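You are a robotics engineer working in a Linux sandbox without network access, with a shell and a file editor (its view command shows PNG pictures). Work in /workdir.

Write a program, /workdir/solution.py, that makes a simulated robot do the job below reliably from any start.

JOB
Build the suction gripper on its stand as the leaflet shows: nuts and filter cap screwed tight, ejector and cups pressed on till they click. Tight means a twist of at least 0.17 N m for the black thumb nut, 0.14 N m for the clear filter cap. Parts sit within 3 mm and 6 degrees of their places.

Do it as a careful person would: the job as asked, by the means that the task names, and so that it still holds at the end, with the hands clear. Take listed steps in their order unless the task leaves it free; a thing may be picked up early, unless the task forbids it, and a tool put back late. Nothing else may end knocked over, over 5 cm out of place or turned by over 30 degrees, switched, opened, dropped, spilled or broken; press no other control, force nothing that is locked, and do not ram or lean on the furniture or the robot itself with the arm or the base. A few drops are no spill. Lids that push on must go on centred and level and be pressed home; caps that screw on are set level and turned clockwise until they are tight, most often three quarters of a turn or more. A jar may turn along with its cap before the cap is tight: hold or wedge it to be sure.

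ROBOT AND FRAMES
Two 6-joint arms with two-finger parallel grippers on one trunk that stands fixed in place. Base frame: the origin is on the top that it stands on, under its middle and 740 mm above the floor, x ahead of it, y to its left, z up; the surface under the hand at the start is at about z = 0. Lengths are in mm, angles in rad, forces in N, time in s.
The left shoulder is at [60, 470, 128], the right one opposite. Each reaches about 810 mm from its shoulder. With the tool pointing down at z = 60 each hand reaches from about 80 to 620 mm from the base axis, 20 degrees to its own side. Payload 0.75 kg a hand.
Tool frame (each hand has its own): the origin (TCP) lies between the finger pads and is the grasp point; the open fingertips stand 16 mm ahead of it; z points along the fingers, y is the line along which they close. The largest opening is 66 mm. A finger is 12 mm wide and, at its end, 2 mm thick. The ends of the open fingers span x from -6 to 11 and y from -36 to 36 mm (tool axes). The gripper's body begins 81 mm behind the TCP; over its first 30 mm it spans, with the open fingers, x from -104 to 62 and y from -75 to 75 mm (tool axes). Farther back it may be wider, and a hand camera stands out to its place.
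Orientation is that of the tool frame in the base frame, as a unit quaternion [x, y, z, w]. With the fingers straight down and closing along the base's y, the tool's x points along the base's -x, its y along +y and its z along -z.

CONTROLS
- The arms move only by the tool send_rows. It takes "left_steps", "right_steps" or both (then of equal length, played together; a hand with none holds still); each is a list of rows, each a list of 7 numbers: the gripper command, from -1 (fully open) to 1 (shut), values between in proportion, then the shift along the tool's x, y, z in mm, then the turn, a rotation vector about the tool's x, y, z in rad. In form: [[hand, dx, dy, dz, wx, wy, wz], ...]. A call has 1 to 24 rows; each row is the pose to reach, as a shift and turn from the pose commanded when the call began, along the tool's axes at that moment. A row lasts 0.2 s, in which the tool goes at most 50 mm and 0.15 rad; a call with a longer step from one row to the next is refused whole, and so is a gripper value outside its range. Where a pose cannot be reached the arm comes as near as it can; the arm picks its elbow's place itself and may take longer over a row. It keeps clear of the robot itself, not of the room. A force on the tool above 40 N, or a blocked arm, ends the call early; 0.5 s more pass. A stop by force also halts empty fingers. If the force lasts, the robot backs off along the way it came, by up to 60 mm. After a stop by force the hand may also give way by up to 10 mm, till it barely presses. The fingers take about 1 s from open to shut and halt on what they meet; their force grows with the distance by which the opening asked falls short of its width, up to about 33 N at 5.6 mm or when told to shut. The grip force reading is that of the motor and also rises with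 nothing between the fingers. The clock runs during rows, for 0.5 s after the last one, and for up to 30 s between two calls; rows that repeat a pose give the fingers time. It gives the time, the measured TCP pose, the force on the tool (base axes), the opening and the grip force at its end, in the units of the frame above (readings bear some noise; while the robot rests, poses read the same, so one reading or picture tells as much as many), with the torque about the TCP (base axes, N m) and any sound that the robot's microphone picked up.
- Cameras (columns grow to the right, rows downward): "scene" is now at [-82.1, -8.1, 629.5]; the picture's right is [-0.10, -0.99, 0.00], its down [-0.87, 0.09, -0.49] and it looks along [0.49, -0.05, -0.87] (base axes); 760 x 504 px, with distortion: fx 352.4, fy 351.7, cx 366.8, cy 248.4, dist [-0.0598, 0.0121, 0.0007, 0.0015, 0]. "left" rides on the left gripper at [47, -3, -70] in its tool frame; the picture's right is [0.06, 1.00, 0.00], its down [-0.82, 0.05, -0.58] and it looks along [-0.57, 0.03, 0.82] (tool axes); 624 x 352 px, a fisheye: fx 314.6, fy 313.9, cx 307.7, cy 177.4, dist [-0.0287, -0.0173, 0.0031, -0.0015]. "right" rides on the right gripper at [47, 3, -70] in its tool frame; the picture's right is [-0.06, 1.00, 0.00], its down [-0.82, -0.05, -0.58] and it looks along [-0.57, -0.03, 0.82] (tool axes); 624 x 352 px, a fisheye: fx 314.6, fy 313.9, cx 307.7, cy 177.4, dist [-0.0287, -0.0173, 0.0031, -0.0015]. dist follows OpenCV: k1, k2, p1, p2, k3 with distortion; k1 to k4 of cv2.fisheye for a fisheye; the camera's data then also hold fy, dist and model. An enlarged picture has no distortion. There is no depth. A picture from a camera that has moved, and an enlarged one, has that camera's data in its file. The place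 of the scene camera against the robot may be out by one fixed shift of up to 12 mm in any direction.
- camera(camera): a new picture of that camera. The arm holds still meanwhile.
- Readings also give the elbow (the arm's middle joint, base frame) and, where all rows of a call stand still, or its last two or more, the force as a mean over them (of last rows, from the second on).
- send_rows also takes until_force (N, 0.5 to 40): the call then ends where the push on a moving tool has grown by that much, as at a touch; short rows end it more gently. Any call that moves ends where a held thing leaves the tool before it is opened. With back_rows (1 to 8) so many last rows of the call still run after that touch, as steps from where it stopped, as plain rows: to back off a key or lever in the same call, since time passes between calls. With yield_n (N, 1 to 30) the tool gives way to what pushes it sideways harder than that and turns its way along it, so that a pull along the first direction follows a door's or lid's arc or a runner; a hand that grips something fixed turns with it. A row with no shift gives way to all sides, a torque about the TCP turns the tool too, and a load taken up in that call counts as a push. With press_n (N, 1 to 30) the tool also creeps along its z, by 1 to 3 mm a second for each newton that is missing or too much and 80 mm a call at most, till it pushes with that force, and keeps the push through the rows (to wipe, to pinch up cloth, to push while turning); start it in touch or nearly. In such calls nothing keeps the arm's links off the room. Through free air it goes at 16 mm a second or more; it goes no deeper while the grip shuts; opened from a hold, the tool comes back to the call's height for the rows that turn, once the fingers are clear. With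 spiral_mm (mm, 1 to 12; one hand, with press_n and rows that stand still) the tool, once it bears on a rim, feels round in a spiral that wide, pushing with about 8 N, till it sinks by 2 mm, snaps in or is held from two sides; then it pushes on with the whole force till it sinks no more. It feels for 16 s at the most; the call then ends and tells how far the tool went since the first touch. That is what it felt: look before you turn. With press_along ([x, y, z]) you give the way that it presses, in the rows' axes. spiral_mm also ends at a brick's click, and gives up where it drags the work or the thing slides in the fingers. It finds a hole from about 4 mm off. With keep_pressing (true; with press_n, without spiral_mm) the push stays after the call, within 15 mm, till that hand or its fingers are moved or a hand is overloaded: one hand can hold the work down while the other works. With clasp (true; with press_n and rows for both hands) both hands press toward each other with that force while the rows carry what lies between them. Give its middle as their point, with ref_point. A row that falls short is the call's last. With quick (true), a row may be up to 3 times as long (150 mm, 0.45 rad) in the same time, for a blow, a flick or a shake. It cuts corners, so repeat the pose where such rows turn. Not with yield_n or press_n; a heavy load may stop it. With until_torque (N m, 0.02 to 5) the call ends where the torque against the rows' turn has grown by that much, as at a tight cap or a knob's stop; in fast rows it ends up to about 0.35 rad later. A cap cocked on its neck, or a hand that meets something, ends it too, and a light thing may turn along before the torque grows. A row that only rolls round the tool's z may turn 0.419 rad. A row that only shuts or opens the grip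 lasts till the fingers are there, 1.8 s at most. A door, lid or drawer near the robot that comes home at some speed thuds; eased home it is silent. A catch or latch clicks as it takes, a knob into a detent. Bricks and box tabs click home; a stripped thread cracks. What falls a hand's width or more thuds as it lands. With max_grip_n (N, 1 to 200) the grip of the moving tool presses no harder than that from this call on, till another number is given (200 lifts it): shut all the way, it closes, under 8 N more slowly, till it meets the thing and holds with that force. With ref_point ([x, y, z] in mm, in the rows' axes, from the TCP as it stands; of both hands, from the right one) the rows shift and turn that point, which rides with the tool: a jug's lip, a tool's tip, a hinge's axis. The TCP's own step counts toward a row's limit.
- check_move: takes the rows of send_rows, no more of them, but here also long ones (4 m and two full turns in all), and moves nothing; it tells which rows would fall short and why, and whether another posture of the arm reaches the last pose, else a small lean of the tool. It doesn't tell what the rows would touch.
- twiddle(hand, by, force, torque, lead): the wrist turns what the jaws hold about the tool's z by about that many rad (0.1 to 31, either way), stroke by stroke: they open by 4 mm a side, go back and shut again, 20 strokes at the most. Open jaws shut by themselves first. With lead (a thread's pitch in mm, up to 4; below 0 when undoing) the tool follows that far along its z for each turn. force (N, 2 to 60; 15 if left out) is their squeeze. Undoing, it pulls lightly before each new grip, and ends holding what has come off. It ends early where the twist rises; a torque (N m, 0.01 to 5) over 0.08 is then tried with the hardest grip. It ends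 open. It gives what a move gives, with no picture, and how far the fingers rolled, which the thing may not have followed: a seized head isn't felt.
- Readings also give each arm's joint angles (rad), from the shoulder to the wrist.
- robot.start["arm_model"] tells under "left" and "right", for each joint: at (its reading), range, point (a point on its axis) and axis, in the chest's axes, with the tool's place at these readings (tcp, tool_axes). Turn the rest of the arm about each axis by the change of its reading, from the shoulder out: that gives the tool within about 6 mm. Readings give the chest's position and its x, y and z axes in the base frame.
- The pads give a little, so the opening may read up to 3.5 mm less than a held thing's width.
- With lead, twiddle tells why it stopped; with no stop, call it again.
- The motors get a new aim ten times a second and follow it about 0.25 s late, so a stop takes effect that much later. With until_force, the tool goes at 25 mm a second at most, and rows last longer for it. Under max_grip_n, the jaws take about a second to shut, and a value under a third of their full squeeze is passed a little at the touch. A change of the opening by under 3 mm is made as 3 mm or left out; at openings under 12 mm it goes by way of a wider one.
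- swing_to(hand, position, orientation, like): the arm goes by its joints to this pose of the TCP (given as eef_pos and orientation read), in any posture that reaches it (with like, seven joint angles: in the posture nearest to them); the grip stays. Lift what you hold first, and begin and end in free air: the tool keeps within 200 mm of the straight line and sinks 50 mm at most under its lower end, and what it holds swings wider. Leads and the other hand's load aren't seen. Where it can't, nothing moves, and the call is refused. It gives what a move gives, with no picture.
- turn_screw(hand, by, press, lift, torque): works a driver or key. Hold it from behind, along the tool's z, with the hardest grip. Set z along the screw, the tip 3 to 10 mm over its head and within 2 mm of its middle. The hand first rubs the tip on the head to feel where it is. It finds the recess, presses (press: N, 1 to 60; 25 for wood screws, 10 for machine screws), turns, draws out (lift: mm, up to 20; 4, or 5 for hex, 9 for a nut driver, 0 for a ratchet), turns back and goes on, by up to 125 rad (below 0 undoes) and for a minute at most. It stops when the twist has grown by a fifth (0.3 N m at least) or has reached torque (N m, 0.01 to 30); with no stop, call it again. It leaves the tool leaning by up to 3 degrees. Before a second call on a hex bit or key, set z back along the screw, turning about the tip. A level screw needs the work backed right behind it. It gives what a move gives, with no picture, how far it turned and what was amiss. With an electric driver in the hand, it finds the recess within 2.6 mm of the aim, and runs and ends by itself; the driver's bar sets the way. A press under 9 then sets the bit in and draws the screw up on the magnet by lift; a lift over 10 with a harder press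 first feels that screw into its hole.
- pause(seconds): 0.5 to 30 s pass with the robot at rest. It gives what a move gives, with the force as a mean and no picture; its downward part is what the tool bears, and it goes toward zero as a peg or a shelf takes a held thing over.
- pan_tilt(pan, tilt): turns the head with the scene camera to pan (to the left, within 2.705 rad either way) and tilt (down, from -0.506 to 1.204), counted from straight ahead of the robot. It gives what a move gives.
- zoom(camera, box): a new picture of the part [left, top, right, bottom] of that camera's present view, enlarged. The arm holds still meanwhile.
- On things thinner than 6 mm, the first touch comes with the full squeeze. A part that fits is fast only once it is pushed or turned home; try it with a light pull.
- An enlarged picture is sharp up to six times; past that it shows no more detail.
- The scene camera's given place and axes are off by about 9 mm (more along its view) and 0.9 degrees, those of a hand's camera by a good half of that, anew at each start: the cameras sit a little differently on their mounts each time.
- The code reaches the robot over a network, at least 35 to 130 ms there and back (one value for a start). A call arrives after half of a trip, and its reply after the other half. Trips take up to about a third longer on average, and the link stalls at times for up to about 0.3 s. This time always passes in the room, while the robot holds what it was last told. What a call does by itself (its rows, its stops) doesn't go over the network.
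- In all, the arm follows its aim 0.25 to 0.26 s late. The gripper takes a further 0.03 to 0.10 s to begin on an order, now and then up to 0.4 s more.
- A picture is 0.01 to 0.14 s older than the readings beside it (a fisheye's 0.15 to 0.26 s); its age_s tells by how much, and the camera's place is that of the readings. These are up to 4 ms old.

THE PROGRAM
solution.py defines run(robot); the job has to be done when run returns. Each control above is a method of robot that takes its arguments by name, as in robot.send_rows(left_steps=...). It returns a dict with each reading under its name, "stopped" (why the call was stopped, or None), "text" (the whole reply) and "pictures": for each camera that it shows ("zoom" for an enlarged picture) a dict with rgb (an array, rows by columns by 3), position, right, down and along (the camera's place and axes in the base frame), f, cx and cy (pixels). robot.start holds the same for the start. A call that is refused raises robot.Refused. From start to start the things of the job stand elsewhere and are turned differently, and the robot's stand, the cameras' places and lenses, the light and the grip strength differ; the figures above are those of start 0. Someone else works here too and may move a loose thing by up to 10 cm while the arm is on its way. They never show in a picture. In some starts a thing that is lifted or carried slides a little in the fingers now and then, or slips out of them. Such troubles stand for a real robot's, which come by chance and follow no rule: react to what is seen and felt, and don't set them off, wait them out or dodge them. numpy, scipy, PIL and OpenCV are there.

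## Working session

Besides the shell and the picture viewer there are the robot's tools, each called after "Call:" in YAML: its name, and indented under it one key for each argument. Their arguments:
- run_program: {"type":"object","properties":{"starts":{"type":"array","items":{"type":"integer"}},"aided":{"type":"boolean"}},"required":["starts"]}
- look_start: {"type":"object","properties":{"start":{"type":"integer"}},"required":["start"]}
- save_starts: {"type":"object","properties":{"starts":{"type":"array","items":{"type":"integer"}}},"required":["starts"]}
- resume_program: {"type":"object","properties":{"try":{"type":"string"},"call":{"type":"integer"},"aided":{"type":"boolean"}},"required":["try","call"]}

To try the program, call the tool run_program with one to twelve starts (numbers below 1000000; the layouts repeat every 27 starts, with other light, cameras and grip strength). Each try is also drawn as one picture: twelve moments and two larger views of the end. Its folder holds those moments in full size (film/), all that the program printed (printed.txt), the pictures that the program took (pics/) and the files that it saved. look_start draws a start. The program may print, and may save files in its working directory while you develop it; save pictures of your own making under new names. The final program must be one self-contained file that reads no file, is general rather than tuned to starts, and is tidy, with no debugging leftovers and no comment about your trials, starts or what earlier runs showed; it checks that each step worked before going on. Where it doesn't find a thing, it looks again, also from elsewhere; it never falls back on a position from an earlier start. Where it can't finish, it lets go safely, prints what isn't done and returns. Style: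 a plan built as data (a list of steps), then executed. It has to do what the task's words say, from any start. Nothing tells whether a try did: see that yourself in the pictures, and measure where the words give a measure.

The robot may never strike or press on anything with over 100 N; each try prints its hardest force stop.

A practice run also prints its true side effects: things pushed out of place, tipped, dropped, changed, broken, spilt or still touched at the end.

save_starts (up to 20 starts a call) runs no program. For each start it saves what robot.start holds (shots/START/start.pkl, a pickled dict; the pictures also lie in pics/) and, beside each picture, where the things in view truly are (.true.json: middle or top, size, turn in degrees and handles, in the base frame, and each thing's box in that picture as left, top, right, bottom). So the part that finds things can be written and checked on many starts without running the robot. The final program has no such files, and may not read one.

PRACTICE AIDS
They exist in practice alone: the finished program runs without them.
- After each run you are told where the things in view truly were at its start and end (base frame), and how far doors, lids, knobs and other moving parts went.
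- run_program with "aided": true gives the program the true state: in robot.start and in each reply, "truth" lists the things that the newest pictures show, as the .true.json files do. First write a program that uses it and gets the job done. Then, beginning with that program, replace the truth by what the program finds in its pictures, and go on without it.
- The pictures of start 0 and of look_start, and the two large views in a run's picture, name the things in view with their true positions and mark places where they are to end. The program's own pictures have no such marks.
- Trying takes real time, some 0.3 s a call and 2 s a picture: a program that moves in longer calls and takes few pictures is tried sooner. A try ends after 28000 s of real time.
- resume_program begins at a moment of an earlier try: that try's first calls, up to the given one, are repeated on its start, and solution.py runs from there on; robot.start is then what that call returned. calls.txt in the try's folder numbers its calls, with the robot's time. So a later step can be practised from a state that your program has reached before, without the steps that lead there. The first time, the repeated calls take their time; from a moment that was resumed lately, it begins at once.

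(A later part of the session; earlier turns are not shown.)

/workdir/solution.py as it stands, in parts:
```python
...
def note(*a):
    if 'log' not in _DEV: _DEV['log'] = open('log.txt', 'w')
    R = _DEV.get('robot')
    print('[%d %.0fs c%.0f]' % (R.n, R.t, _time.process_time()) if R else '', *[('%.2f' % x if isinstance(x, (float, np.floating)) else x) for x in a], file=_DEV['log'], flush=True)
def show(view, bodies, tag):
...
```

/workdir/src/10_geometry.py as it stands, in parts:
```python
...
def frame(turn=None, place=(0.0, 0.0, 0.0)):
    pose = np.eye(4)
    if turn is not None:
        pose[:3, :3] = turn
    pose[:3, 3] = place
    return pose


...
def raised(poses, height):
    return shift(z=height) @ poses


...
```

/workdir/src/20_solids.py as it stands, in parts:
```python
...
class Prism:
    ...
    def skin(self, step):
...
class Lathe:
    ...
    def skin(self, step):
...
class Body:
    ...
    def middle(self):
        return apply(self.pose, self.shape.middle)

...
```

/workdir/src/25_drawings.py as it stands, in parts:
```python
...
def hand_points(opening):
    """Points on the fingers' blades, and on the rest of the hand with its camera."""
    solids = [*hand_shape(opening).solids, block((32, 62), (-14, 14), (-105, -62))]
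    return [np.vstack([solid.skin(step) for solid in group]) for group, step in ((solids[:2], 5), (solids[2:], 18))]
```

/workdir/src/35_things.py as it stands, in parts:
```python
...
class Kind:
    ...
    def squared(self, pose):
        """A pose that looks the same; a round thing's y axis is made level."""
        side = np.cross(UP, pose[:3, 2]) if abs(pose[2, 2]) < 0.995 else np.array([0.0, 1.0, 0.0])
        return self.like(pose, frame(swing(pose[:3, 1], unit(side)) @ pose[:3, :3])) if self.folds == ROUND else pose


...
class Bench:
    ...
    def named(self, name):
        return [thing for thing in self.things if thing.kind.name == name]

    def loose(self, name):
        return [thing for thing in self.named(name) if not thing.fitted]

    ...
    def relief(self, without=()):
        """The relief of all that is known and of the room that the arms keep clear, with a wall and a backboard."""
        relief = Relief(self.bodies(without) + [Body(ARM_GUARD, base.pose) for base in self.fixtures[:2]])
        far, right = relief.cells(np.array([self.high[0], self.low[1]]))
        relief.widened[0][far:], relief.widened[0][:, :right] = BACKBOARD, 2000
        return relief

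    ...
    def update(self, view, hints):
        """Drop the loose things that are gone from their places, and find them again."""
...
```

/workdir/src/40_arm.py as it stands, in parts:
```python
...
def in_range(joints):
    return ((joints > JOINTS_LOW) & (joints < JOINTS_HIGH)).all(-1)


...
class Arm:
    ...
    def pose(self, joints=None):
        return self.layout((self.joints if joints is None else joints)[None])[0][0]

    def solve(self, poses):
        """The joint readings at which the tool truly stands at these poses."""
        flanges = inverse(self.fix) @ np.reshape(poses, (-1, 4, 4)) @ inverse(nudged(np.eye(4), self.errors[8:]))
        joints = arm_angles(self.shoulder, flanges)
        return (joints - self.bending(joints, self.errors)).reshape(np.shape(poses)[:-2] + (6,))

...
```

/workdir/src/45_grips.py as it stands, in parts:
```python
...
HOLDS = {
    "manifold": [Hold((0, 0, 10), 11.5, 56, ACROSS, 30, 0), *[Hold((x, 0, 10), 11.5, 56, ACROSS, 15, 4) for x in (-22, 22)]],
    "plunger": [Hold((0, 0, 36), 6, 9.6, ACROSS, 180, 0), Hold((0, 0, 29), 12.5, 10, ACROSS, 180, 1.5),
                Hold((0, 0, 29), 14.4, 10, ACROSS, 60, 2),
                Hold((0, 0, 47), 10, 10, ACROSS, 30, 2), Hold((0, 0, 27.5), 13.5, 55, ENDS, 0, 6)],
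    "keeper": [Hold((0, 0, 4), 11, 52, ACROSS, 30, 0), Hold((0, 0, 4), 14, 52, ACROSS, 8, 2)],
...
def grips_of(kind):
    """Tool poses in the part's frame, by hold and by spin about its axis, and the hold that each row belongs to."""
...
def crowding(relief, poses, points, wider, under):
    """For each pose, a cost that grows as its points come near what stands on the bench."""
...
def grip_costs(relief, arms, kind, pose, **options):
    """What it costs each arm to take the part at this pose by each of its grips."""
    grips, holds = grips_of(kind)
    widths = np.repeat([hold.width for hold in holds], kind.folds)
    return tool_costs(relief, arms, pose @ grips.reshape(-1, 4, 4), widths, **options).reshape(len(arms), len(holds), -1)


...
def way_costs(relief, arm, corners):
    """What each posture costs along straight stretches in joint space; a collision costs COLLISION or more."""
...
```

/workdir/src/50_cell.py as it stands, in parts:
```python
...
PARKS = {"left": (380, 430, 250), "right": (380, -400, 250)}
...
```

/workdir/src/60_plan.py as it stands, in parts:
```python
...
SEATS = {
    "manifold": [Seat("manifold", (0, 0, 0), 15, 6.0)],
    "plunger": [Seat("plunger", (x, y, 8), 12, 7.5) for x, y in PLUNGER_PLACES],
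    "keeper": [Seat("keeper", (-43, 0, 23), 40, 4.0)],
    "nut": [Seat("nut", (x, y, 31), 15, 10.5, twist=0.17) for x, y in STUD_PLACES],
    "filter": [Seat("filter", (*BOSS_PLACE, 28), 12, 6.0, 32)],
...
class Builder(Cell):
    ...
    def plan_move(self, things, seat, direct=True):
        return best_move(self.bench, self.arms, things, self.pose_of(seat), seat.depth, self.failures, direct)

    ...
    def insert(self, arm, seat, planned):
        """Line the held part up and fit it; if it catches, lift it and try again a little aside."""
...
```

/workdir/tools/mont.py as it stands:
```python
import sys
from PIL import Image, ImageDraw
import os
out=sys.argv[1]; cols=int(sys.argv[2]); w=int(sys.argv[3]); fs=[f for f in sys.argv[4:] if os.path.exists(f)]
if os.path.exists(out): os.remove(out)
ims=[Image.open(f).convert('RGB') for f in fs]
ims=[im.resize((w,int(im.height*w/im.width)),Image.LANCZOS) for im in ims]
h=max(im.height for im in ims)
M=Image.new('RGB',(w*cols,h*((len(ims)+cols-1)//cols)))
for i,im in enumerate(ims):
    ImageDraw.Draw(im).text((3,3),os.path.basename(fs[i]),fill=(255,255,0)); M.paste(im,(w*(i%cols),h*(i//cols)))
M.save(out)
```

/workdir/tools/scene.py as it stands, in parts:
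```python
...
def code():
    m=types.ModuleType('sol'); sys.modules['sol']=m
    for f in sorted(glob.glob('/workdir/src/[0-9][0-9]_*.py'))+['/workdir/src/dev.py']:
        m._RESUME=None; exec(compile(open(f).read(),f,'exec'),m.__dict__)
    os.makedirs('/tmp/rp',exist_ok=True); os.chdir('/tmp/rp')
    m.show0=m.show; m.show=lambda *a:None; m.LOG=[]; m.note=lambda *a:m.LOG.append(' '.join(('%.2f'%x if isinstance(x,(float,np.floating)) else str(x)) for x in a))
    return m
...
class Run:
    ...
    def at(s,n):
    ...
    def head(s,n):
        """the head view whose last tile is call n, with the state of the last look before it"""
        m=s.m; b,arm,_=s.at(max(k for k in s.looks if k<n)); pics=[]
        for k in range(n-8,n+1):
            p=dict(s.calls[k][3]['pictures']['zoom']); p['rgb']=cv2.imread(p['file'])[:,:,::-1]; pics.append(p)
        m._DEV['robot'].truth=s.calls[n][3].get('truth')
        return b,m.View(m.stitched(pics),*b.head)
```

```bash
cd /workdir; cat src/60_plan.py; cat src/dev.py
```

```text
# ---------------------------------------------------------------- the steps

# A seat: the part, its place in the manifold's frame, its height over that place at the first touch, the greatest
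# height at which it has entered, the hardest push that it may need, whether it clicks, and the twist that it needs.
Seat = collections.namedtuple("Seat", "part place depth entered push clicks twist", defaults=[0, False, 0.0])
SEATS = {
    "manifold": [Seat("manifold", (0, 0, 0), 15, 6.0)],
    "plunger": [Seat("plunger", (x, y, 8), 12, 7.5) for x, y in PLUNGER_PLACES],
    "keeper": [Seat("keeper", (-43, 0, 23), 40, 4.0)],
    "nut": [Seat("nut", (x, y, 31), 15, 10.5, twist=0.17) for x, y in STUD_PLACES],
    "filter": [Seat("filter", (*BOSS_PLACE, 28), 12, 6.0, 32)],
    "cap": [Seat("cap", (*BOSS_PLACE, 20), 30, 9.0, twist=0.14)],
    "ejector": [Seat("ejector", (59, 0, 12), 8, 10.0, 36, True)],
    "cup": [Seat("cup", (x, y, 54), 9, 8.3, 36, True) for x, y in sorted(PLUNGER_PLACES)]}
FOOTPRINT = (135, 60)
ASIDES = ((0, 0), (0, 0), (1.3, 0), (-1.3, 0), (0, 1.3), (0, -1.3))
TOLERANCE, PRESSING_LEAN, TWIST_RESERVE, TRIAL_LIFT = 3.0, 4 * DEGREE, 0.11, 10.0
ATTEMPTS, STROKES = 8, 16


class Builder(Cell):
    """The steps of the leaflet."""

    def __init__(self, robot):
        super().__init__(robot)
        self.seated, self.begun, self.done = {}, set(), set()

    def base(self):
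        """The thing that the next part goes on."""
        return self.seated.get(SEATS["manifold"][0]) or self.bench.named("stand")[0]

    def pose_of(self, seat):
        base = self.base()
        return base.pose @ shift(*seat.place) @ shift(z=STAND_TOP * (base.kind.name == "stand"))

    def miss(self, seat, part):
        """Shift and turn from the seat to the part."""
        return gap(part.pose, part.kind.like(self.pose_of(seat), part.pose))

    def in_the_way(self, things):
        back = inverse(self.base().pose)
        return [thing for thing in things if (np.abs(apply(back, thing.skin)[:, :2]) < FOOTPRINT).all(1).any()]

    def guesses(self, seat):
        """How a part may sit in its seat, if it has slipped out of the fingers there."""
        if seat not in self.begun or seat in self.seated:
            return []
        return [Thing(KINDS[seat.part], raised(self.pose_of(seat), seat.depth * share)) for share in (0, 0.4, 0.8)]

    def prepare(self):
        """Map the bench and learn the arms' errors."""
        self.survey()
        for arm in reversed(self.arms):
            self.calibrate(arm)
        if not self.bench.named("stand"):
            self.search(KINDS["stand"])
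        self.base().fitted = True

    def plan_move(self, things, seat, direct=True):
        return best_move(self.bench, self.arms, things, self.pose_of(seat), seat.depth, self.failures, direct)

    def set_aside(self, things):
        """Move the handiest of these small parts to a bare place. Returns False if none can be taken."""
        moves = [self.plan_move([thing], SEATS[thing.kind.name][0], direct=False) for thing in things]
        move = min(moves, key=lambda move: move.cost, default=None)
        if move is None or np.isinf(move.cost):
            return False
        if self.pick(move):
            self.lift_off(move.arm, HOVER)
            self.set_down(move.arm, move.destination)
        return True

    def clear_stand(self):
        """Set aside the small parts that lie where the assembly will cover them."""
        for _ in range(2 * ATTEMPTS):
            if not self.set_aside(self.in_the_way(thing for thing in self.bench.things if thing.kind.small)):
                break

    def put(self, seat):
        """Bring a part to its seat, by way of the bench if it has to be turned or passed to the other hand."""
        if self.bench.lacks(KINDS[seat.part]):
            self.search(KINDS[seat.part], self.guesses(seat))
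        for _ in range(ATTEMPTS):
            if seat in self.seated:
                return
            things = self.in_the_way(self.bench.loose(seat.part)) or self.bench.loose(seat.part)
            move = self.plan_move(things, seat)
            if np.isinf(move.cost) and self.set_aside(self.bench.beside(things)) or not self.pick(move):
                continue
            if self.has_entered(seat, move.thing) and self.finish(move.arm, seat):
                return
            self.lift_off(move.arm, HOVER)
            if move.final:
                return self.insert(move.arm, seat, move.destination)
            self.set_down(move.arm, move.destination)
        raise Trouble(f"the {seat.part} didn't get to its seat")

    def insert(self, arm, seat, planned):
        """Line the held part up and fit it; if it catches, lift it and try again a little aside."""
        self.travel(arm, raised(planned @ inverse(arm.hold), seat.depth + 30))
        self.begun.add(seat)
        for attempt, aside in enumerate(ASIDES):
            heights = (seat.depth + 10, seat.depth + 5)[attempt > 0:]
            self.line_up(arm, self.pose_of(seat) @ shift(*aside), [self.base()], heights)
            if self.finish(arm, seat):
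                return
            self.lift_off(arm, seat.depth + 12 - self.miss(seat, arm.part)[2])
            if attempt % 2:
                arm.sketch = None
        raise Trouble(f"the {seat.part} doesn't go into its seat")

    def finish(self, arm, seat):
        """Lower the held part into its seat, push it home and let go. Returns False, still holding it, if it catches."""
        if arm.part.kind.soft:
            arm.set_opening(0, max_grip_n=FULL_GRIP)
        for _ in range(4):
            arm.lower(self.miss(seat, arm.part)[2])
            self.sight(arm)
            if arm.clicked or self.miss(seat, arm.part)[2] < seat.entered or not arm.feel_round():
                break
        if not (arm.clicked or self.has_entered(seat, arm.part)) or (seat.push and not self.push_home(arm, seat)):
            return False
        self.release(arm, seat)
        return True

    def sight(self, arm):
        """Look where the held part is. Returns whether the picture shows both it and the work as they should be."""
        view = arm.look(CLOSE)
        seen = [self.localise(arm, view, [self.base()]), self.measure(arm, view)]
        note('  seen', arm.part.kind.name, deg6(self.miss(_DEV['seat'], arm.part)), true(arm.part, self.base()))  #DEV
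        return all(seen)

    def lift_off(self, arm, height):
        """Rise with the held part; off the assembly only a little at first, to see that the part comes free."""
        part, start, rest = arm.part, arm.pose(), arm.pose() @ arm.hold
        if self.seated and self.in_the_way([part]):
            arm.rise(TRIAL_LIFT, 3)
            lifted = (arm.pose() @ arm.hold)[2, 3]
            seen = self.sight(arm)
            note('  trial lift', lifted - rest[2, 3], 'lag', lifted - part.pose[2, 3], seen)  #DEV
            if not seen or part.pose[2, 3] < lifted - 0.4 * TRIAL_LIFT:
                arm.lower(lifted - rest[2, 3] - STEP)
                self.let_go(arm, rest)
                raise Trouble(f"the {part.kind.name} doesn't come free")
        arm.rise(start[2, 3] + height - arm.pose()[2, 3], 9)

    def has_entered(self, seat, part):
        """Whether the part is so deep in its seat as to be guided by it; one that clicks has to stand square on it."""
        miss = self.miss(seat, part)
        room, lean = (TOLERANCE, PRESSING_LEAN) if seat.clicks else (8.0, 15 * DEGREE)
        return norm(miss[:2]) < room and -7 < miss[2] < seat.entered and norm(miss[3:5]) < lean

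    def push_home(self, arm, seat):
        """Push the held part harder and harder, unless it slides off. Returns whether it has gone home."""
        start, (astray, too_deep) = arm.pose(), (3, -1) if seat.clicks else (5, 4)
        arm.call("pause", seconds=0.5)
        for force in range(8, seat.push + 1, 4):
            moved = gap(arm.pose(), start)
            if arm.clicked or norm(moved[:2]) > astray or -moved[2] > seat.depth + too_deep:
                break
            arm.press(force)
        arm.press(0)
        if not arm.clicked:
            self.sight(arm)
        return arm.clicked or (not seat.clicks and self.has_entered(seat, arm.part))

    def release(self, arm, seat):
        """Let go of the part; unless it is pressed fast, see that it stays in its seat."""
        part, home = arm.part, arm.part.kind.like(self.pose_of(seat), arm.part.pose)
        height = np.clip(self.miss(seat, part)[2], 0, seat.entered) * (seat.twist > 0)
        if seat.push:
            part.fitted, self.seated[seat] = True, part
        self.let_go(arm, raised(home, height))
        if not seat.push:
            view, turn = arm.look(CLOSE), 40 / part.shape.radius
            self.localise(arm, view, [self.base()])
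            seen = self.refind(view, part, [(1, 1, 2, turn, turn, turn), (2, 2, 4, 2 * turn, 2 * turn, turn)])
            miss, highest = self.miss(seat, part), seat.entered if seat.twist else TOLERANCE
            note('  seated', seat.part, deg6(miss), true(part, self.base()))  #DEV
            if not seen or norm(miss[:2]) > TOLERANCE + 1 or miss[2] > highest + 1:
                raise Trouble(f"the {seat.part} didn't stay in its seat")
            part.pose, part.fitted, self.seated[seat] = raised(home, miss[2] * (seat.twist > 0)), True, part

    def tighten(self, seat):
        """Screw a part down, stroke by stroke, till the wrist bears a good deal more than the twist that it needs."""
        part, hold = self.seated[seat], HOLDS[seat.part][0]
        grasp = frame(FINGERS_DOWN, np.add(hold.point, UP * (hold.depth + 2)))
        arm, first, last = best_stroke(self.bench.relief([part]), self.arms, self.pose_of(seat) @ grasp, hold.width)
        wanted, arm.grip = seat.twist + TWIST_RESERVE, grip_for(hold.width + 9)
        self.travel(arm, raised(rolled(arm, part.pose @ grasp, first), 45))
        self.localise(arm, arm.look(WIDE), [self.base()])
        for _ in range(STROKES):
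            self.close_round(arm, seat, rolled(arm, part.pose @ grasp, first), hold.width)
            twist = arm.screw(last, wanted)
            arm.set_opening(hold.width + 9)
            view = arm.look(CLOSE)
            self.localise(arm, view, [self.base()])
            self.refind(view, part, [(1, 1, 3, 1, 1, 1)])
            height = float(np.clip(self.miss(seat, part)[2], 0, seat.entered))
            note('  height', self.miss(seat, part)[2], true(part, self.base()))  #DEV
            part.pose = raised(self.pose_of(seat), height)
            if twist > seat.twist and height > TOLERANCE + 1:
                arm.unscrew(first, last)
            elif twist >= wanted:
                return self.withdraw(arm)
            elif twist > seat.twist:
                wanted = max(wanted - 0.03, seat.twist + 0.04)
            arm.roll(first - arm.aim[5])
            self.localise(arm, arm.look(CLOSE), [self.base()])
        raise Trouble(f"the {seat.part} doesn't get tight")

    def close_round(self, arm, seat, tool, width):
        """Shut the fingers on the part in this seat, from this tool pose; if it is gone, it has to be put again."""
        note('  off', deg6(gap(arm.pose(), tool)))  #DEV
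        if norm(gap(arm.pose(), tool) * [1, 1, 0.8, 40, 40, 0]) > 3.5:
            clear = self.seated[seat].skin[:, 2].max() - tool[2, 3] + FINGERTIPS + 4
            for height in (clear + 8, clear):
                arm.settle(raised(tool, height))
                self.localise(arm, arm.look(CLOSE), [self.base()])
            arm.glide(tool, 4)
            if norm(gap(arm.pose(), tool)[:3]) > 7:
                raise Trouble(f"the fingers didn't get round the {seat.part}")
        arm.set_opening(0, max_grip_n=FULL_GRIP)
        if arm.opening < width - 8:
            self.seated.pop(seat).lost = True
            self.done = {step for step in self.done if step.seat != seat}
        if abs(arm.opening - width + 1) > 2.5:
            arm.set_opening(width + 9)
            raise Trouble(f"the fingers didn't close on the {seat.part} as they should")

    def clear_hands(self):
        for arm in self.arms:
            self.withdraw(arm)
            self.park(arm)


# ---------------------------------------------------------------- the plan

Step = collections.namedtuple("Step", "words action seat", defaults=[None])
PLAN = [
    Step("map the bench", Builder.prepare),
    Step("clear the stand", Builder.clear_stand),
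    Step("set the manifold on the stand", Builder.put, SEATS["manifold"][0]),
    *[Step(f"put in plunger {k}", Builder.put, seat) for k, seat in enumerate(SEATS["plunger"], 1)],
    Step("lay on the keeper plate", Builder.put, SEATS["keeper"][0]),
    *[Step(f"set on nut {k}", Builder.put, seat) for k, seat in enumerate(SEATS["nut"], 1)],
    *[Step(f"screw nut {k} tight", Builder.tighten, seat) for k, seat in enumerate(SEATS["nut"], 1)],
    Step("put on the filter", Builder.put, SEATS["filter"][0]),
    Step("set on the filter cap", Builder.put, SEATS["cap"][0]),
    Step("screw the filter cap tight", Builder.tighten, SEATS["cap"][0]),
    Step("press in the ejector", Builder.put, SEATS["ejector"][0]),
    *[Step(f"press on cup {k}", Builder.put, seat) for k, seat in enumerate(SEATS["cup"], 1)],
    Step("take the hands clear", Builder.clear_hands),
]


def run(robot):
    """Always take the first step that isn't done; after trouble, put things in order before going on."""
    builder, setbacks, troubled = Builder(robot), collections.Counter(), False
    resume(builder)  #DEV
    while left := [step for step in PLAN if step not in builder.done]:
        step = left[0]
        if setbacks[step] == ATTEMPTS:
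            builder.stand_down()
            print("Not done:", "; ".join(step.words for step in left))
            return
        try:
            if troubled:
                builder.recover(builder.guesses(step.seat))
            checkpoint(builder, PLAN.index(step)); _DEV['seat'] = step.seat; note('STEP', PLAN.index(step), step.words)  #DEV
            step.action(builder, *([step.seat] if step.seat else []))
            builder.done.add(step)
            troubled = False
        except (Trouble, robot.Refused, ValueError) as trouble:
            print(f"{step.words}: {trouble}")
            note('TROUBLE', trouble, '' if isinstance(trouble, Trouble) else _tb.format_exc())  #DEV
            setbacks[step] += 1
            troubled = True
    print("The suction gripper is built.")
# ---- development harness
import pickle as _pickle, time as _time, traceback as _tb, os as _os, json as _json
cv2.setNumThreads(1)
np.set_printoptions(linewidth=220, suppress=True, precision=1)
class Recorder:
    def __init__(s, robot):
        s._r = robot; s.start = robot.start; s.Refused = robot.Refused; s.n = 0; s.t = 0; s.truth = None
        s._f = open('rec.pkl', 'wb'); _pickle.dump(robot.start, s._f)
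    def __getattr__(s, name):
        def call(**kw):
            s.n += 1
            r = getattr(s._r, name)(**kw); s.t = r.get('time', s.t); s.truth = r.get('truth', s.truth)
            d = dict(r); d['pictures'] = {k: {a: b for a, b in v.items() if a != 'rgb'} for k, v in r['pictures'].items()}
            _pickle.dump((s.n, name, kw, d), s._f); s._f.flush()
            if r.get('stopped'): note('STOPPED', name, r['stopped'])
            extra = [l for l in r['text'].split('\n') if l and not l.startswith(('time', 'left_', 'right_', 'chest', 'head', 'left joints', 'right joints'))]
            if extra and name not in ('zoom', 'camera'): note('TEXT', name, ' / '.join(extra)[:600])
            return r
        return call
_DEV = {}
def note(*a):
    if 'log' not in _DEV: _DEV['log'] = open('log.txt', 'w')
    R = _DEV.get('robot')
    print('[%d %.0fs c%.0f]' % (R.n, R.t, _time.process_time()) if R else '', *[('%.2f' % x if isinstance(x, (float, np.floating)) else x) for x in a], file=_DEV['log'], flush=True)
def show(view, bodies, tag):
    im = np.clip(view.rgb[:, :, ::-1], 0, 255).astype(np.uint8).copy()
    for b in bodies:
        P, uv, n, pt = view.edges(b, bodies, 9.0)
        if not len(P): continue
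        pl, st = view.steps_across(uv, n, 3); ok = ((np.abs(pl) < 1.2) & (st > 0)).any(1)
        for u, o in zip(uv, ok): cv2.circle(im, tuple((u * 16).astype(int)), 16, (0, 255, 0) if o else (255, 0, 255), -1, cv2.LINE_AA, 4)
    _os.makedirs('dbg', exist_ok=True); n = _DEV['robot'].n
    cv2.putText(im, '%d %s' % (n, tag), (5, 22), 0, 0.7, (0, 255, 255), 2)
    cv2.imwrite('dbg/%04d_%s.jpg' % (n, tag.replace(' ', '_')), im)
    with open('views.pkl', 'ab') as f: _pickle.dump((n, tag, view.pose, [(r.pose) for r in view.riders], [(b.kind.name, b.pose) for b in bodies if isinstance(b, Thing)]), f)
def _plain(a): return {k: (v.__dict__ if isinstance(v, Sketch) else v) for k, v in a.__dict__.items() if k not in ('robot', 'part')}
def deg6(g): return np.asarray(g) * [1, 1, 1, 57.3, 57.3, 57.3]
def checkpoint(builder, number):
    B = builder.bench; R = _DEV['robot']
    st = dict(step=number, call=R.n, time=R.t, pictures={k: v for k, v in R.start['pictures'].items()} if number == 0 else None, head=builder.head, low=B.low, high=B.high,
              rests=[b.pose for b in B.fixtures[3:]], things=[(t.kind.name, t.pose, t.fitted, t.score) for t in B.things],
              seated=[(tuple(s)[:2], B.things.index(t)) for s, t in builder.seated.items() if t in B.things],
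              arms=[_plain(a) for a in builder.arms])
    if _DEV.get('pictures') and st['pictures'] is None and not _DEV.get('saved'): st['pictures'] = _DEV['pictures']
    _DEV['saved'] = True
    with open('states.pkl', 'ab') as f: _pickle.dump(st, f)
def resume(builder):
    _DEV['builder'] = builder
    if not _RESUME: return 0
    run, step, call = _RESUME; f = open('/workdir/runs/%s/states.pkl' % run, 'rb'); S = []
    while True:
        try: S.append(_pickle.load(f))
        except EOFError: break
    st = [s for s in S if s['step'] == step and s['call'] >= call][0]; B = builder.bench
    _DEV['robot'].n = st['call']
    builder.head, B.low, B.high = st['head'], st['low'], st['high']
    B.fixtures += [Body(KEEPER_REST, p) for p in st['rests']]
    for n, p, fitted, sc in st['things']:
        t = Thing(KINDS[n], p); t.fitted, t.score = fitted, sc; B.things.append(t)
    seats = [s.seat for s in PLAN if s.seat]; builder.done = set(PLAN[:step]); builder.begun = {s.seat for s in PLAN[:step] if s.seat}
    for (name, place), k in st['seated']:
        builder.seated[min((s for s in seats if s.part == name), key=lambda s: norm(np.subtract(s.place, place)))] = B.things[k]
    for a, d in zip(builder.arms, st['arms']):
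        a.__dict__.update(d); a.sketch = None; was = a.joints; a.read(_DEV['now']); a.aim = a.joints
        note('resumed', a.name, deg6(gap(a.pose(), a.pose(was))))
    return step
_run = run
def run(robot):
    _DEV['robot'] = R = Recorder(robot)
    if _RESUME:
        _DEV['now'] = robot.start
        _DEV['pictures'] = _pickle.load(open('/workdir/runs/%s/states.pkl' % _RESUME[0], 'rb'))['pictures']
        R.start = _pickle.load(open('/workdir/runs/%s/rec.pkl' % _RESUME[0], 'rb')); R.start['pictures'] = _DEV['pictures']
    try: _run(R)
    except Exception: note(_tb.format_exc()); print(_tb.format_exc()[-150:])
def _snapshot(builder, arm):
    B = builder.bench
    return dict(call=_DEV['robot'].n, arm=arm.name, head=builder.head, low=B.low, high=B.high, rests=[b.pose for b in B.fixtures[3:]],
                things=[(t.kind.name, t.pose, t.fitted, t.score) for t in B.things], held=B.things.index(arm.part) if arm.part in B.things else None,
                arms=[_plain(a) for a in builder.arms])
_look = Arm.look
def _look_and_dump(arm, trim):
    view = _look(arm, trim)
    if 'builder' in _DEV:
        with open('looks.pkl', 'ab') as f: _pickle.dump(_snapshot(_DEV['builder'], arm), f)
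    return view
Arm.look = _look_and_dump
def true(thing, base=None):
    """the true middle less the believed one (against the base's, if given), and the true tilt"""
    T = _DEV['robot'].truth or []
    def near(t):
        c = [x for x in T if t.kind.name in x['name'].split() and 'holder' not in x['name'] and not (t.kind.name == 'filter' and 'cap' in x['name'])]
        return min(c, key=lambda x: norm(x['centre'] - t.middle)) if c else None
    x = near(thing)
    if x is None: return ''
    d = x['centre'] - thing.middle
    if base is not None:
        b = near(base) or _DEV.get(base.kind.name)
        if b is None: return ''
        _DEV[base.kind.name] = b; d = d - (b['centre'] - base.middle) * [1, 1, 0]
    return 'TRUE%+.1f,%+.1f,%+.1f/t%d~%d' % (*d, x['tilt'], np.degrees(np.arccos(np.clip(thing.pose[2, 2], -1, 1))))
```

```bash
cd /workdir; cat > final.sh <<'E'
#!/bin/bash
# the finished solution.py: no harness, no development lines
cd /workdir
python3 - <<'P'
import glob,re
parts=[]
for f in sorted(glob.glob('src/[0-9][0-9]_*.py')):
    parts.append(''.join(l for l in open(f) if '#DEV' not in l).rstrip('\n')+'\n')
open('solution.py','w').write('\n\n'.join(parts))
P
python3 -m pyflakes solution.py; wc solution.py; awk 'length>120{print FILENAME":"FNR": "length}' solution.py; grep -n "_DEV\|note(\|show(" solution.py
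E
chmod +x final.sh; ./final.sh; cat tools/lg.sh; cat tools/ed.py; cat tools/scene.py; cat exp/drop.py
```

```text
  2097  13329 108705 solution.py
solution.py:542: 125
solution.py:766: 124
solution.py:890: 130
solution.py:900: 129
solution.py:1181: 121
solution.py:1323: 125
solution.py:1405: 121
solution.py:1561: 122
solution.py:1592: 121
solution.py:1796: 122
solution.py:1939: 121
#!/bin/bash
# lg.sh run from to [pattern to drop]
awk -v a=$2 -v b=$3 '{n=substr($1,2)+0; if(n>=a&&n<=b)print}' /workdir/runs/$1/log.txt | grep -v -E "${4:-   settle}" | sed -E 's/ c[0-9]+\]/]/; s/\[ +/[/g; s/  +/ /g; s/-0\. /0 /g; s/ 0\. / 0 /g' | cut -c1-${W:-170}
def sub(f,a,b,n=1):
    import glob
    f=glob.glob('/workdir/src/%s*.py'%f)[0]
    s=open(f).read(); assert a in s,(f,a); open(f,'w').write(s.replace(a,b,n))
def between(f,a,b,new):
    import glob
    f=glob.glob('/workdir/src/%s*.py'%f)[0]
    s=open(f).read(); i=s.index(a); j=s.index(b,i) if b else len(s); open(f,'w').write(s[:i]+new+s[j:])
# rebuilds (builder, arm, view) with the present code from a run's looks.pkl
import sys, os, pickle, glob, cv2, numpy as np, types
sys.path.insert(0,'/workdir/tools')
from rec import load_run
def code():
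    m=types.ModuleType('sol'); sys.modules['sol']=m
    for f in sorted(glob.glob('/workdir/src/[0-9][0-9]_*.py'))+['/workdir/src/dev.py']:
        m._RESUME=None; exec(compile(open(f).read(),f,'exec'),m.__dict__)
    os.makedirs('/tmp/rp',exist_ok=True); os.chdir('/tmp/rp')
    m.show0=m.show; m.show=lambda *a:None; m.LOG=[]; m.note=lambda *a:m.LOG.append(' '.join(('%.2f'%x if isinstance(x,(float,np.floating)) else str(x)) for x in a))
    return m
def pickles(path):
    f=open(path,'rb'); L=[]
    while True:
        try: L.append(pickle.load(f))
        except Exception: return L
class Run:
    def __init__(s,m,run):
        s.m=m; s.start,calls=load_run(run,False); s.calls={c[0]:c for c in calls}
        s.looks={l['call']:l for l in pickles(f'/workdir/runs/{run}/looks.pkl')}
    def at(s,n):
        m=s.m; st=s.looks[n]; b=m.Builder.__new__(m.Builder); B=b.bench=m.Bench(); b.head=st['head']; b.failures=[]; b.seated={}; b.begun=set()
        B.low,B.high=st['low'],st['high']; B.fixtures+=[m.Body(m.KEEPER_REST,p) for p in st['rests']]
        for name,p,fitted,sc in st['things']:
            t=m.Thing(m.KINDS[name],p); t.fitted,t.score=fitted,sc; B.things.append(t)
        b.arms=[]
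        for d in st['arms']:
            a=m.Arm.__new__(m.Arm); a.__dict__.update(d); a.part=None; b.arms.append(a)
            if isinstance(d.get('sketch'),dict): a.sketch=m.Sketch.__new__(m.Sketch); a.sketch.__dict__.update(d['sketch'])
        arm=[a for a in b.arms if a.name==st['arm']][0]
        if st['held'] is not None: arm.part=B.things[st['held']]
        reply=s.calls[n][3]; p=dict(reply['pictures']['zoom']); p['rgb']=cv2.imread(p['file'])[:,:,::-1]
        view=m.View(p,arm.pose()@arm.mount,arm.balance); view.riders=[m.Body(m.hand_shape(round(arm.opening)),m.inverse(arm.mount))]
        m._DEV['robot']=types.SimpleNamespace(n=n,t=0,truth=reply.get('truth'))
        return b,arm,view
    def head(s,n):
        """the head view whose last tile is call n, with the state of the last look before it"""
        m=s.m; b,arm,_=s.at(max(k for k in s.looks if k<n)); pics=[]
        for k in range(n-8,n+1):
            p=dict(s.calls[k][3]['pictures']['zoom']); p['rgb']=cv2.imread(p['file'])[:,:,::-1]; pics.append(p)
        m._DEV['robot'].truth=s.calls[n][3].get('truth')
        return b,m.View(m.stitched(pics),*b.head)
_hit = set(); _insert = Builder.insert
def _i(self, arm, seat, planned):
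    if seat not in _hit and KINDS[seat.part].small:
        _hit.add(seat); rng = np.random.default_rng(int(abs(arm.joints.sum()) * 1e6))
        corners = route(self.bench.relief([arm.part]), arm, raised(planned @ inverse(arm.hold), seat.depth + 30))
        for other in self.arms:
            if other is not arm and self.off_park(other) > 60: self.park(other)
        rows = arm.sweep(corners, 28); k = int(rng.uniform(0, 1) * len(rows))
        if k: arm.follow(rows[:k])
        part, arm.part = arm.part, None; part.lost = True
        note('INJECT drop', seat.part, (arm.pose() @ arm.hold)[:3, 3]); arm.set_opening(arm.opening + 14)
        arm.call("pause", seconds=1.5)
        raise Trouble('injected')
    _insert(self, arm, seat, planned)
Builder.insert = _i
python3.13: No module named pyflakes
```

```bash
cd /workdir; tail -40 runs/042_start114/log.txt | cut -c1-260; ls runs/042_start114; cat /tmp/mc.py
```

```text
[1724 3042s c211]   move left cost 1.50 [380. 430. 250.] [-1.8  1.5 -0.8 -0.3  0.2 -0.2]
[1726 3048s c211]   move right cost 2.10 [ 597. -330.  110.] [-1.   2.5 -2.4  0.   0.2  0.2]
[1727 3048s c211]   localise 0.82 mswlk [-0.8 -1.8 -0.8 -0.4 -0.2  0.3]
[1728 3048s c211]   search [ 100. -160.    0.] 0
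[1729 3053s c211]   move right cost 1.14 [ 120. -160.  110.] [-0.8 -0.4 -0.7 -0.1 -0.2 -0. ]
[1730 3053s c211]   localise 0.91 w [-1.1  1.2 -0.2  0.2  0.2  0.1]
[1731 3053s c211]   search [-60.   0.   0.] 0
[1731 3053s c211]   search [ 420. -320.    0.] 0
[1732 3058s c212]   move right cost 0.93 [ 437. -330.  110.] [-0.2  1.8  0.1 -0.  -0.1  0.2]
[1733 3058s c212]   localise 0.89 mswlk [-1.  -2.  -0.7 -0.3  0.2  0.2]
[1734 3058s c212]   search [ 260. -320.    0.] 0
[1735 3061s c212]   move right cost 0.54 [ 280. -320.  110.] [-1.8  1.1  0.6  0.1 -0.1  0.1]
[1736 3061s c212]   localise 0.67 swl [-0.6 -0.9 -0.1 -0.1  0.6  0. ]
[1737 3061s c212]   search [ -60. -160.    0.] 0
[1738 3065s c212]   move right cost 1.14 [ -40. -160.  110.] [-0.6 -2.3 -2.3 -0.2 -0.1  0.2]
[1739 3065s c212]   localise 0.00  [-0.  0.  0.  0. -0. -0.]
[1740 3065s c212]   search [ 100. -320.    0.] 0
[1742 3074s c213]   move right cost 3.12 [  45. -225.  130.] [-0.6 -1.5 -0.8 -0.  -0.2  0.2]
[1743 3074s c213]   localise 0.86 wl [-1.9  0.8  1.5 -0.1  0.2 -0.1]
[1744 3074s c213]   search [ 580. -480.    0.] 0
[1746 3081s c213]   move right cost 1.68 [ 597. -470.  110.] [ 0.1  2.8 -2.6 -0.   0.2  0.2]
[1747 3081s c213]   localise 0.64 wl [ 0.2 -0.1 -0.4 -0.1 -0.1 -0. ]
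[1748 3081s c213]   search [ 420. -480.    0.] 0
[1749 3087s c213]   move right cost 1.92 [ 437. -470.  110.] [-0.2  2.3  0.  -0.1  0.1 -0.1]
[1750 3087s c213]   localise 0.73 wl [-1.2 -0.2 -1.1 -0.1  0.2  0. ]
[1751 3087s c213]   search [ 260. -480.    0.] 0
[1752 3091s c214]   move right cost 1.59 [ 277. -470.  110.] [-0.4  1.5  0.7  0.  -0.3 -0. ]
[1753 3091s c214]   localise 0.20 w [-0.9  1.6 -1.5  0.1  0.2 -0.3]
[1754 3091s c214]   search [ -60. -320.    0.] 0
[1757 3105s c214]   move right cost 4.78 [  -5. -225.  130.] [-0.6 -0.3 -1.  -0.  -0.1  0. ]
[1758 3105s c214]   localise 0.00  [-0.  0.  0.  0.  0. -0.]
[1759 3105s c214]   search [ 100. -480.    0.] 0
[1762 3120s c214]   move right cost 13.43 [ 117. -470.  150.] [ 0.7  0.6 -0.2  0.2 -0.1  0.3]
[1763 3120s c214]   localise 0.00  [ 0. -0.  0.  0. -0.  0.]
[1764 3120s c214]   search [ -60. -480.    0.] 0
[1764 3120s c215] TROUBLE no cup is to be seen 
[1764 3120s c215] TROUBLE there is no clear way for the right arm 
[1764 3120s c215] TROUBLE there is no clear way for the right arm 
[1764 3120s c215] TROUBLE there is no clear way for the right arm 
[1764 3120s c215] TROUBLE there is no clear way for the right arm 
calls.txt
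dbg
film
film.png
log.txt
looks.pkl
pics
printed.txt
rec.pkl
solution.py
states.pkl
views.pkl
import sys,re,time,collections; sys.path.insert(0,'/workdir/tools')
from scene import *
m=code(); rng=np.random.default_rng(int(sys.argv[1])); out=[]
STEP={'plunger':5,'nut':9,'filter':12,'cap':13,'ejector':15,'cup':18}
for run in sys.argv[2:]:
    R=Run(m,run); S=pickles(f'/workdir/runs/{run}/states.pkl')
    for name,step in STEP.items():
        st=[s for s in S if s['step']==step]
        if not st: continue
        n=max(k for k in R.looks if k<=st[0]['call']); b,arm,view=R.at(n); B=b.bench; arm.part=None
        for a in b.arms: a.fix=np.eye(4)
        kind=m.KINDS[name]; seat=m.PLAN[step].seat; b.seated={m.SEATS['manifold'][0]:B.named('manifold')[0]}
        home=b.pose_of(seat); L=[t for t in B.loose(name) if m.norm(t.middle[:2]-B.named('manifold')[0].middle[:2])>60 or t.middle[2]<45]
        if not L: continue
        t=L[-1]; origin=t.middle; rel=B.relief([t]); bare=m.Relief(B.bodies([t]))
        for k in range(4):
            for _ in range(200):
                s=rng.uniform(0,1); p=origin[:2]*(1-s)+home[:2,3]*s+rng.normal(size=2)*55
                rests=kind.odd[:1] or [r for r in kind.rests if abs(r[2,2])<0.2]
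                if name in('nut','cup','filter','cap') and rng.uniform()<0.4: rests=[r for r in kind.rests+kind.odd+kind.leans if abs(r[2,2])>0.99]
                t.pose=m.shift(*p)@m.frame(m.rot_z(rng.uniform(0,6.3)))@rests[rng.integers(len(rests))]
                h=bare.at(t.skin)
                if np.ptp(h)<1 and h.max()<60 and B.inset(t.middle)>15: t.pose=m.raised(t.pose,float(h.max())); break
            else: continue
            t0=time.time(); mv=m.best_move(B,b.arms,[t],home,seat.depth,[])
            print(run,name,t.middle.round(),'tilt',round(np.degrees(np.arccos(t.pose[2,2]))),'cost %.1f'%mv.cost,'final' if mv.final else 'relay%d'%np.degrees(np.arccos(mv.destination[2,2].clip(-1,1))),'%.1fs'%(time.time()-t0),flush=True)
            out.append((run,n,name,step,t.pose,mv.cost))
pickle.dump(out,open('/tmp/mc%s.pkl'%sys.argv[1],'wb'))
```

```bash
cd /workdir; cat > /tmp/t20.py <<'E'
import sys; sys.path.insert(0,'/workdir/tools')
from scene import *
m=code(); R=Run(m,'042_start114'); b,arm,view=R.at(1763)
print(arm.joints, arm.pose().round(2))
rel=b.bench.relief([None]); pose=m.frame(m.FINGERS_DOWN,m.PARKS['right'])
arm.fix=np.eye(4)
start,ends=arm.pose(),np.array([arm.joints,arm.solve(pose)])
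for height in (0,130,180,240,320):
    tops=arm.solve([m.raised(e,max(height-e[2,3],0)) for e in (start,pose)])
    print(m.in_range(tops),tops.round(2))
    tops=np.where(m.in_range(tops)[:,None],tops,ends)
    hub=arm.solve(m.frame(m.FINGERS_DOWN,(295,0.6*arm.shoulder[1],max(height,130))))
    for hubs in ([],np.where([1,0,0,0,0,1],tops,hub),np.where([0,0,0,0,0,1],tops,hub)):
        c=m.way_costs(rel,arm,np.array([ends[0],tops[0],*hubs,tops[1],ends[1]])); print(height,len(hubs),round(c.sum(),1),np.flatnonzero(c>=40),len(c))
E
python3 /tmp/t20.py
```

```text
[-0.  -1.1  2.6 -0.   1.7  2.5] [[   0.9    0.5    0.   118. ]
 [   0.5   -0.9    0.  -469.4]
 [   0.    -0.    -1.   149.8]
 [   0.     0.     0.     1. ]]
[ True  True] [[-0.  -1.1  2.5 -0.   1.7  2.5]
 [ 0.2 -0.1  1.6 -0.   1.7  0.1]]
0 0 1215.0 [ 7  8  9 10 11 12 13 14 15 16 17 18 19 20 21 22 23 24 25 26 27 28 29 30 31 32 33 34] 65
0 2 876.9 [33 34 35 36 37 38 39 40 41 42 43 44 45 46 47 48 49 50 51] 103
0 2 164.0 [13 14 15 16] 104
[ True  True] [[-0.  -1.1  2.5 -0.   1.7  2.5]
 [ 0.2 -0.1  1.6 -0.   1.7  0.1]]
130 0 1215.0 [ 7  8  9 10 11 12 13 14 15 16 17 18 19 20 21 22 23 24 25 26 27 28 29 30 31 32 33 34] 65
130 2 876.9 [33 34 35 36 37 38 39 40 41 42 43 44 45 46 47 48 49 50 51] 103
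130 2 164.0 [13 14 15 16] 104
[ True  True] [[-0.  -1.1  2.5 -0.   1.8  2.5]
 [ 0.2 -0.1  1.6 -0.   1.7  0.1]]
180 0 1215.3 [ 9 10 11 12 13 14 15 16 17 18 19 20 21 22 23 24 25 26 27 28 29 30 31 32 33 34 35 36] 67
180 2 876.7 [33 34 35 36 37 38 39 40 41 42 43 44 45 46 47 48 49 50 51] 100
180 2 204.2 [14 15 16 17 18] 104
[ True  True] [[-0.  -1.   2.2 -0.   1.9  2.5]
 [ 0.2 -0.1  1.6 -0.   1.7  0.1]]
240 0 1219.1 [15 16 17 18 19 20 21 22 23 24 25 26 27 28 29 30 31 32 33 34 35 36 37 38 39 40 41 42] 73
240 2 876.5 [37 38 39 40 41 42 43 44 45 46 47 48 49 50 51 52 53 54 55] 100
240 2 44.7 [21] 108
[False  True] [[-0.  -0.9  1.9 -0.   2.2  2.5]
 [ 0.2 -0.   1.3 -0.   1.9  0.1]]
320 0 1215.3 [ 7  8  9 10 11 12 13 14 15 16 17 18 19 20 21 22 23 24 25 26 27 28 29 30 31 32 33 34] 72
320 2 877.8 [37 38 39 40 41 42 43 44 45 46 47 48 49 50 51 52 53 54 55] 106
320 2 244.5 [14 15 16 17 18 19] 115
```

```bash
cd /workdir; for r in 108 112; do grep -n "TROUBLE\|INJECT" runs/042_start$r/log.txt | cut -c1-150 | head -20; ls runs/042_start$r/dbg | tail -3; done; python3 tools/mont.py /tmp/a.png 2 900 runs/042_start108/dbg/$(ls runs/042_start108/dbg | grep survey | tail -1) runs/042_start112/dbg/$(ls runs/042_start112/dbg | grep survey | tail -1)
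```

```text
74:[70 115s c15] INJECT drop plunger [379.3 -38.3  53.2]
75:[72 118s c15] TROUBLE injected 
125:[120 193s c23] INJECT drop plunger [ 378.2 -168.3  114.7]
127:[122 197s c23] TROUBLE injected 
179:[172 278s c29] INJECT drop plunger [217.3  74.4  67.8]
180:[174 281s c29] TROUBLE injected 
221:[228 374s c43] TROUBLE there is no way to get hold of the plunger 
226:[240 386s c47] TROUBLE there is no way to get hold of the plunger 
230:[249 386s c51] TROUBLE there is no way to get hold of the plunger 
234:[258 386s c55] TROUBLE there is no way to get hold of the plunger 
238:[267 386s c58] TROUBLE there is no way to get hold of the plunger 
242:[276 386s c62] TROUBLE there is no way to get hold of the plunger 
246:[285 386s c66] TROUBLE there is no way to get hold of the plunger 
0276_survey.jpg
0285_survey.jpg
0294_survey.jpg
52:[59 93s c15] TROUBLE the manifold slipped out of the fingers 
100:[107 173s c21] INJECT drop plunger [149.2 -77.4  99.8]
101:[109 176s c21] TROUBLE injected 
150:[155 243s c29] INJECT drop plunger [ 404.7 -213.1   74.9]
151:[157 246s c29] TROUBLE injected 
200:[204 313s c36] INJECT drop plunger [ 402.7 -189.9  179.7]
202:[206 316s c36] TROUBLE injected 
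291:[288 459s c48] INJECT drop plunger [163.5  82.4 186.8]
293:[290 462s c48] TROUBLE injected 
316:[321 507s c56] TROUBLE there is no way to get hold of the plunger 
321:[333 518s c60] TROUBLE there is no way to get hold of the plunger 
325:[342 518s c64] TROUBLE there is no way to get hold of the plunger 
329:[351 518s c68] TROUBLE there is no way to get hold of the plunger 
333:[360 518s c71] TROUBLE there is no way to get hold of the plunger 
337:[369 518s c75] TROUBLE there is no way to get hold of the plunger 
341:[378 518s c78] TROUBLE there is no way to get hold of the plunger 
0369_survey.jpg
0378_survey.jpg
0387_survey.jpg
```

View /tmp/a.png

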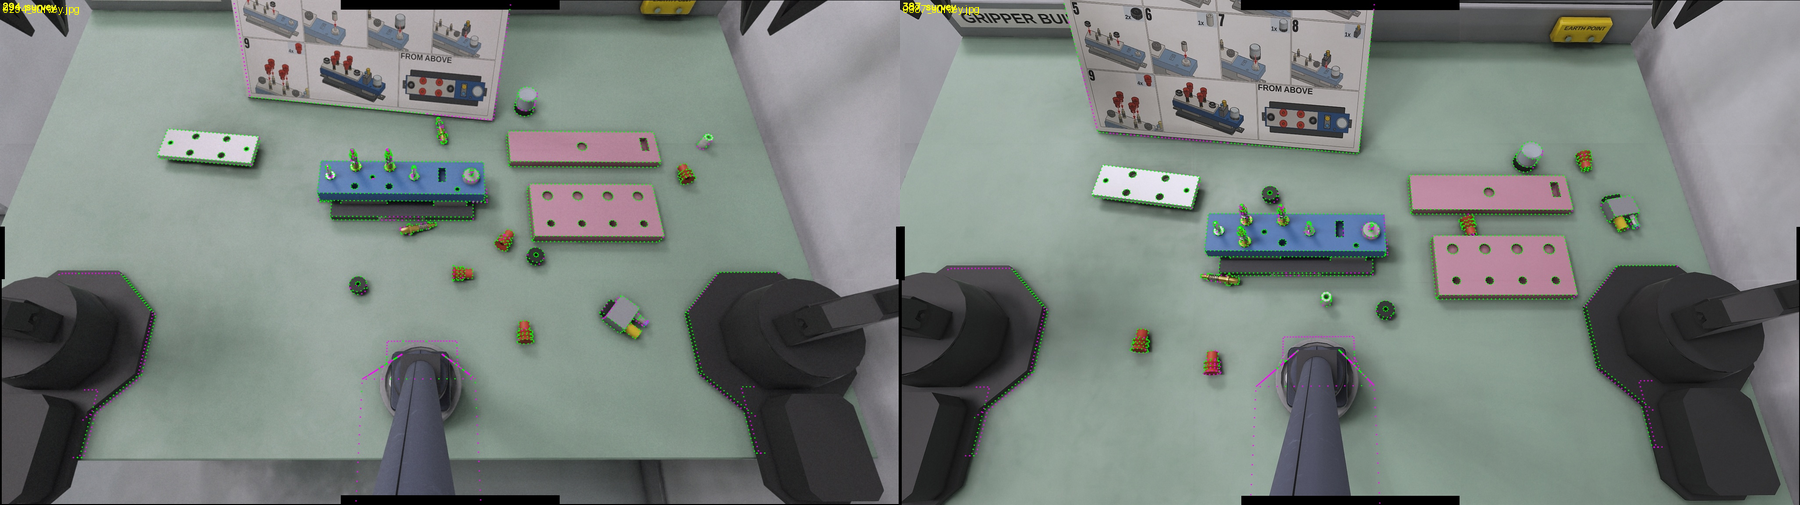

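```bash
cd /workdir; cat > /tmp/t21.py <<'E'
import sys; sys.path.insert(0,'/workdir/tools')
from scene import *
m=code()
for run,n in (('042_start108',294),('042_start112',387)):
    R=Run(m,run); b,view=R.head(n); B=b.bench
    for a in b.arms: a.part=None; a.fix=np.eye(4)
    for t in B.loose('plunger'): t.lost=True
    B.update(view,())
    b.seated={m.SEATS['manifold'][0]:B.named('manifold')[0]}
    for t in B.loose('plunger'):
        kind=t.kind; rel=B.relief([t]); t.pose=m.raised(kind.squared(t.pose),max(-t.skin[:,2].min(),0))
        print(run,t.middle.round(),t.pose[:3,2].round(2),t.score)
        grips,holds=m.grips_of(kind); picks=m.grip_costs(rel,b.arms,kind,t.pose)
        for h in m.HOLDS['plunger']:
            k=[i for i,x in enumerate(holds) if x is h]
            tools=(t.pose@grips[k]).reshape(-1,4,4); tilt=np.degrees(np.arccos(-tools[:,2,2].clip(-1,1))); ok=(tilt<62)&(np.abs(tools[:,2,1])<22*m.DEGREE)
            blades,body=m.hand_points(round(h.width+5))
            cb=m.crowding(rel,tools[ok],blades,0,1.5); cB=m.crowding(rel,tools[ok],body,6,6)
            print('  ',h.point,h.depth,picks[:,k].min((1,2)),'n',ok.sum(),'blades',np.isfinite(cb).sum(),'body',np.isfinite(cB).sum(),'both',np.isfinite(cb+cB).sum())
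        mv=b.plan_move([t],m.SEATS['plunger'][3]); print('  ',mv.cost)
E
python3 /tmp/t21.py
```

```text
042_start108 [235.   5.   7.] [ 0.3 -1.  -0.1] 0.6533395290929218
   (0, 0, 36) 6 [inf inf] n 98 blades 0 body 10 both 0
   (0, 0, 29) 12.5 [inf inf] n 98 blades 8 body 15 both 0
   (0, 0, 29) 14.4 [inf inf] n 24 blades 0 body 0 both 0
   (0, 0, 47) 10 [inf inf] n 0 blades 0 body 0 both 0
   (0, 0, 27.5) 13.5 [inf inf] n 18 blades 0 body 5 both 0
   inf
042_start108 [419. -31.   7.] [ 1.   0.1 -0.1] 0.594734301964442
   (0, 0, 36) 6 [inf inf] n 98 blades 0 body 14 both 0
   (0, 0, 29) 12.5 [inf 0.2] n 98 blades 12 body 19 both 5
   (0, 0, 29) 14.4 [inf inf] n 24 blades 3 body 0 both 0
   (0, 0, 47) 10 [inf inf] n 0 blades 0 body 0 both 0
   (0, 0, 27.5) 13.5 [inf inf] n 18 blades 0 body 0 both 0
   11.217080685940603
042_start112 [145. 138.   7.] [ 0.2  1.  -0.1] 0.6753816499028886
   (0, 0, 36) 6 [inf inf] n 98 blades 0 body 0 both 0
   (0, 0, 29) 12.5 [inf inf] n 98 blades 0 body 0 both 0
   (0, 0, 29) 14.4 [inf inf] n 24 blades 0 body 1 both 0
   (0, 0, 47) 10 [inf inf] n 0 blades 0 body 0 both 0
   (0, 0, 27.5) 13.5 [inf inf] n 18 blades 0 body 8 both 0
   inf
```

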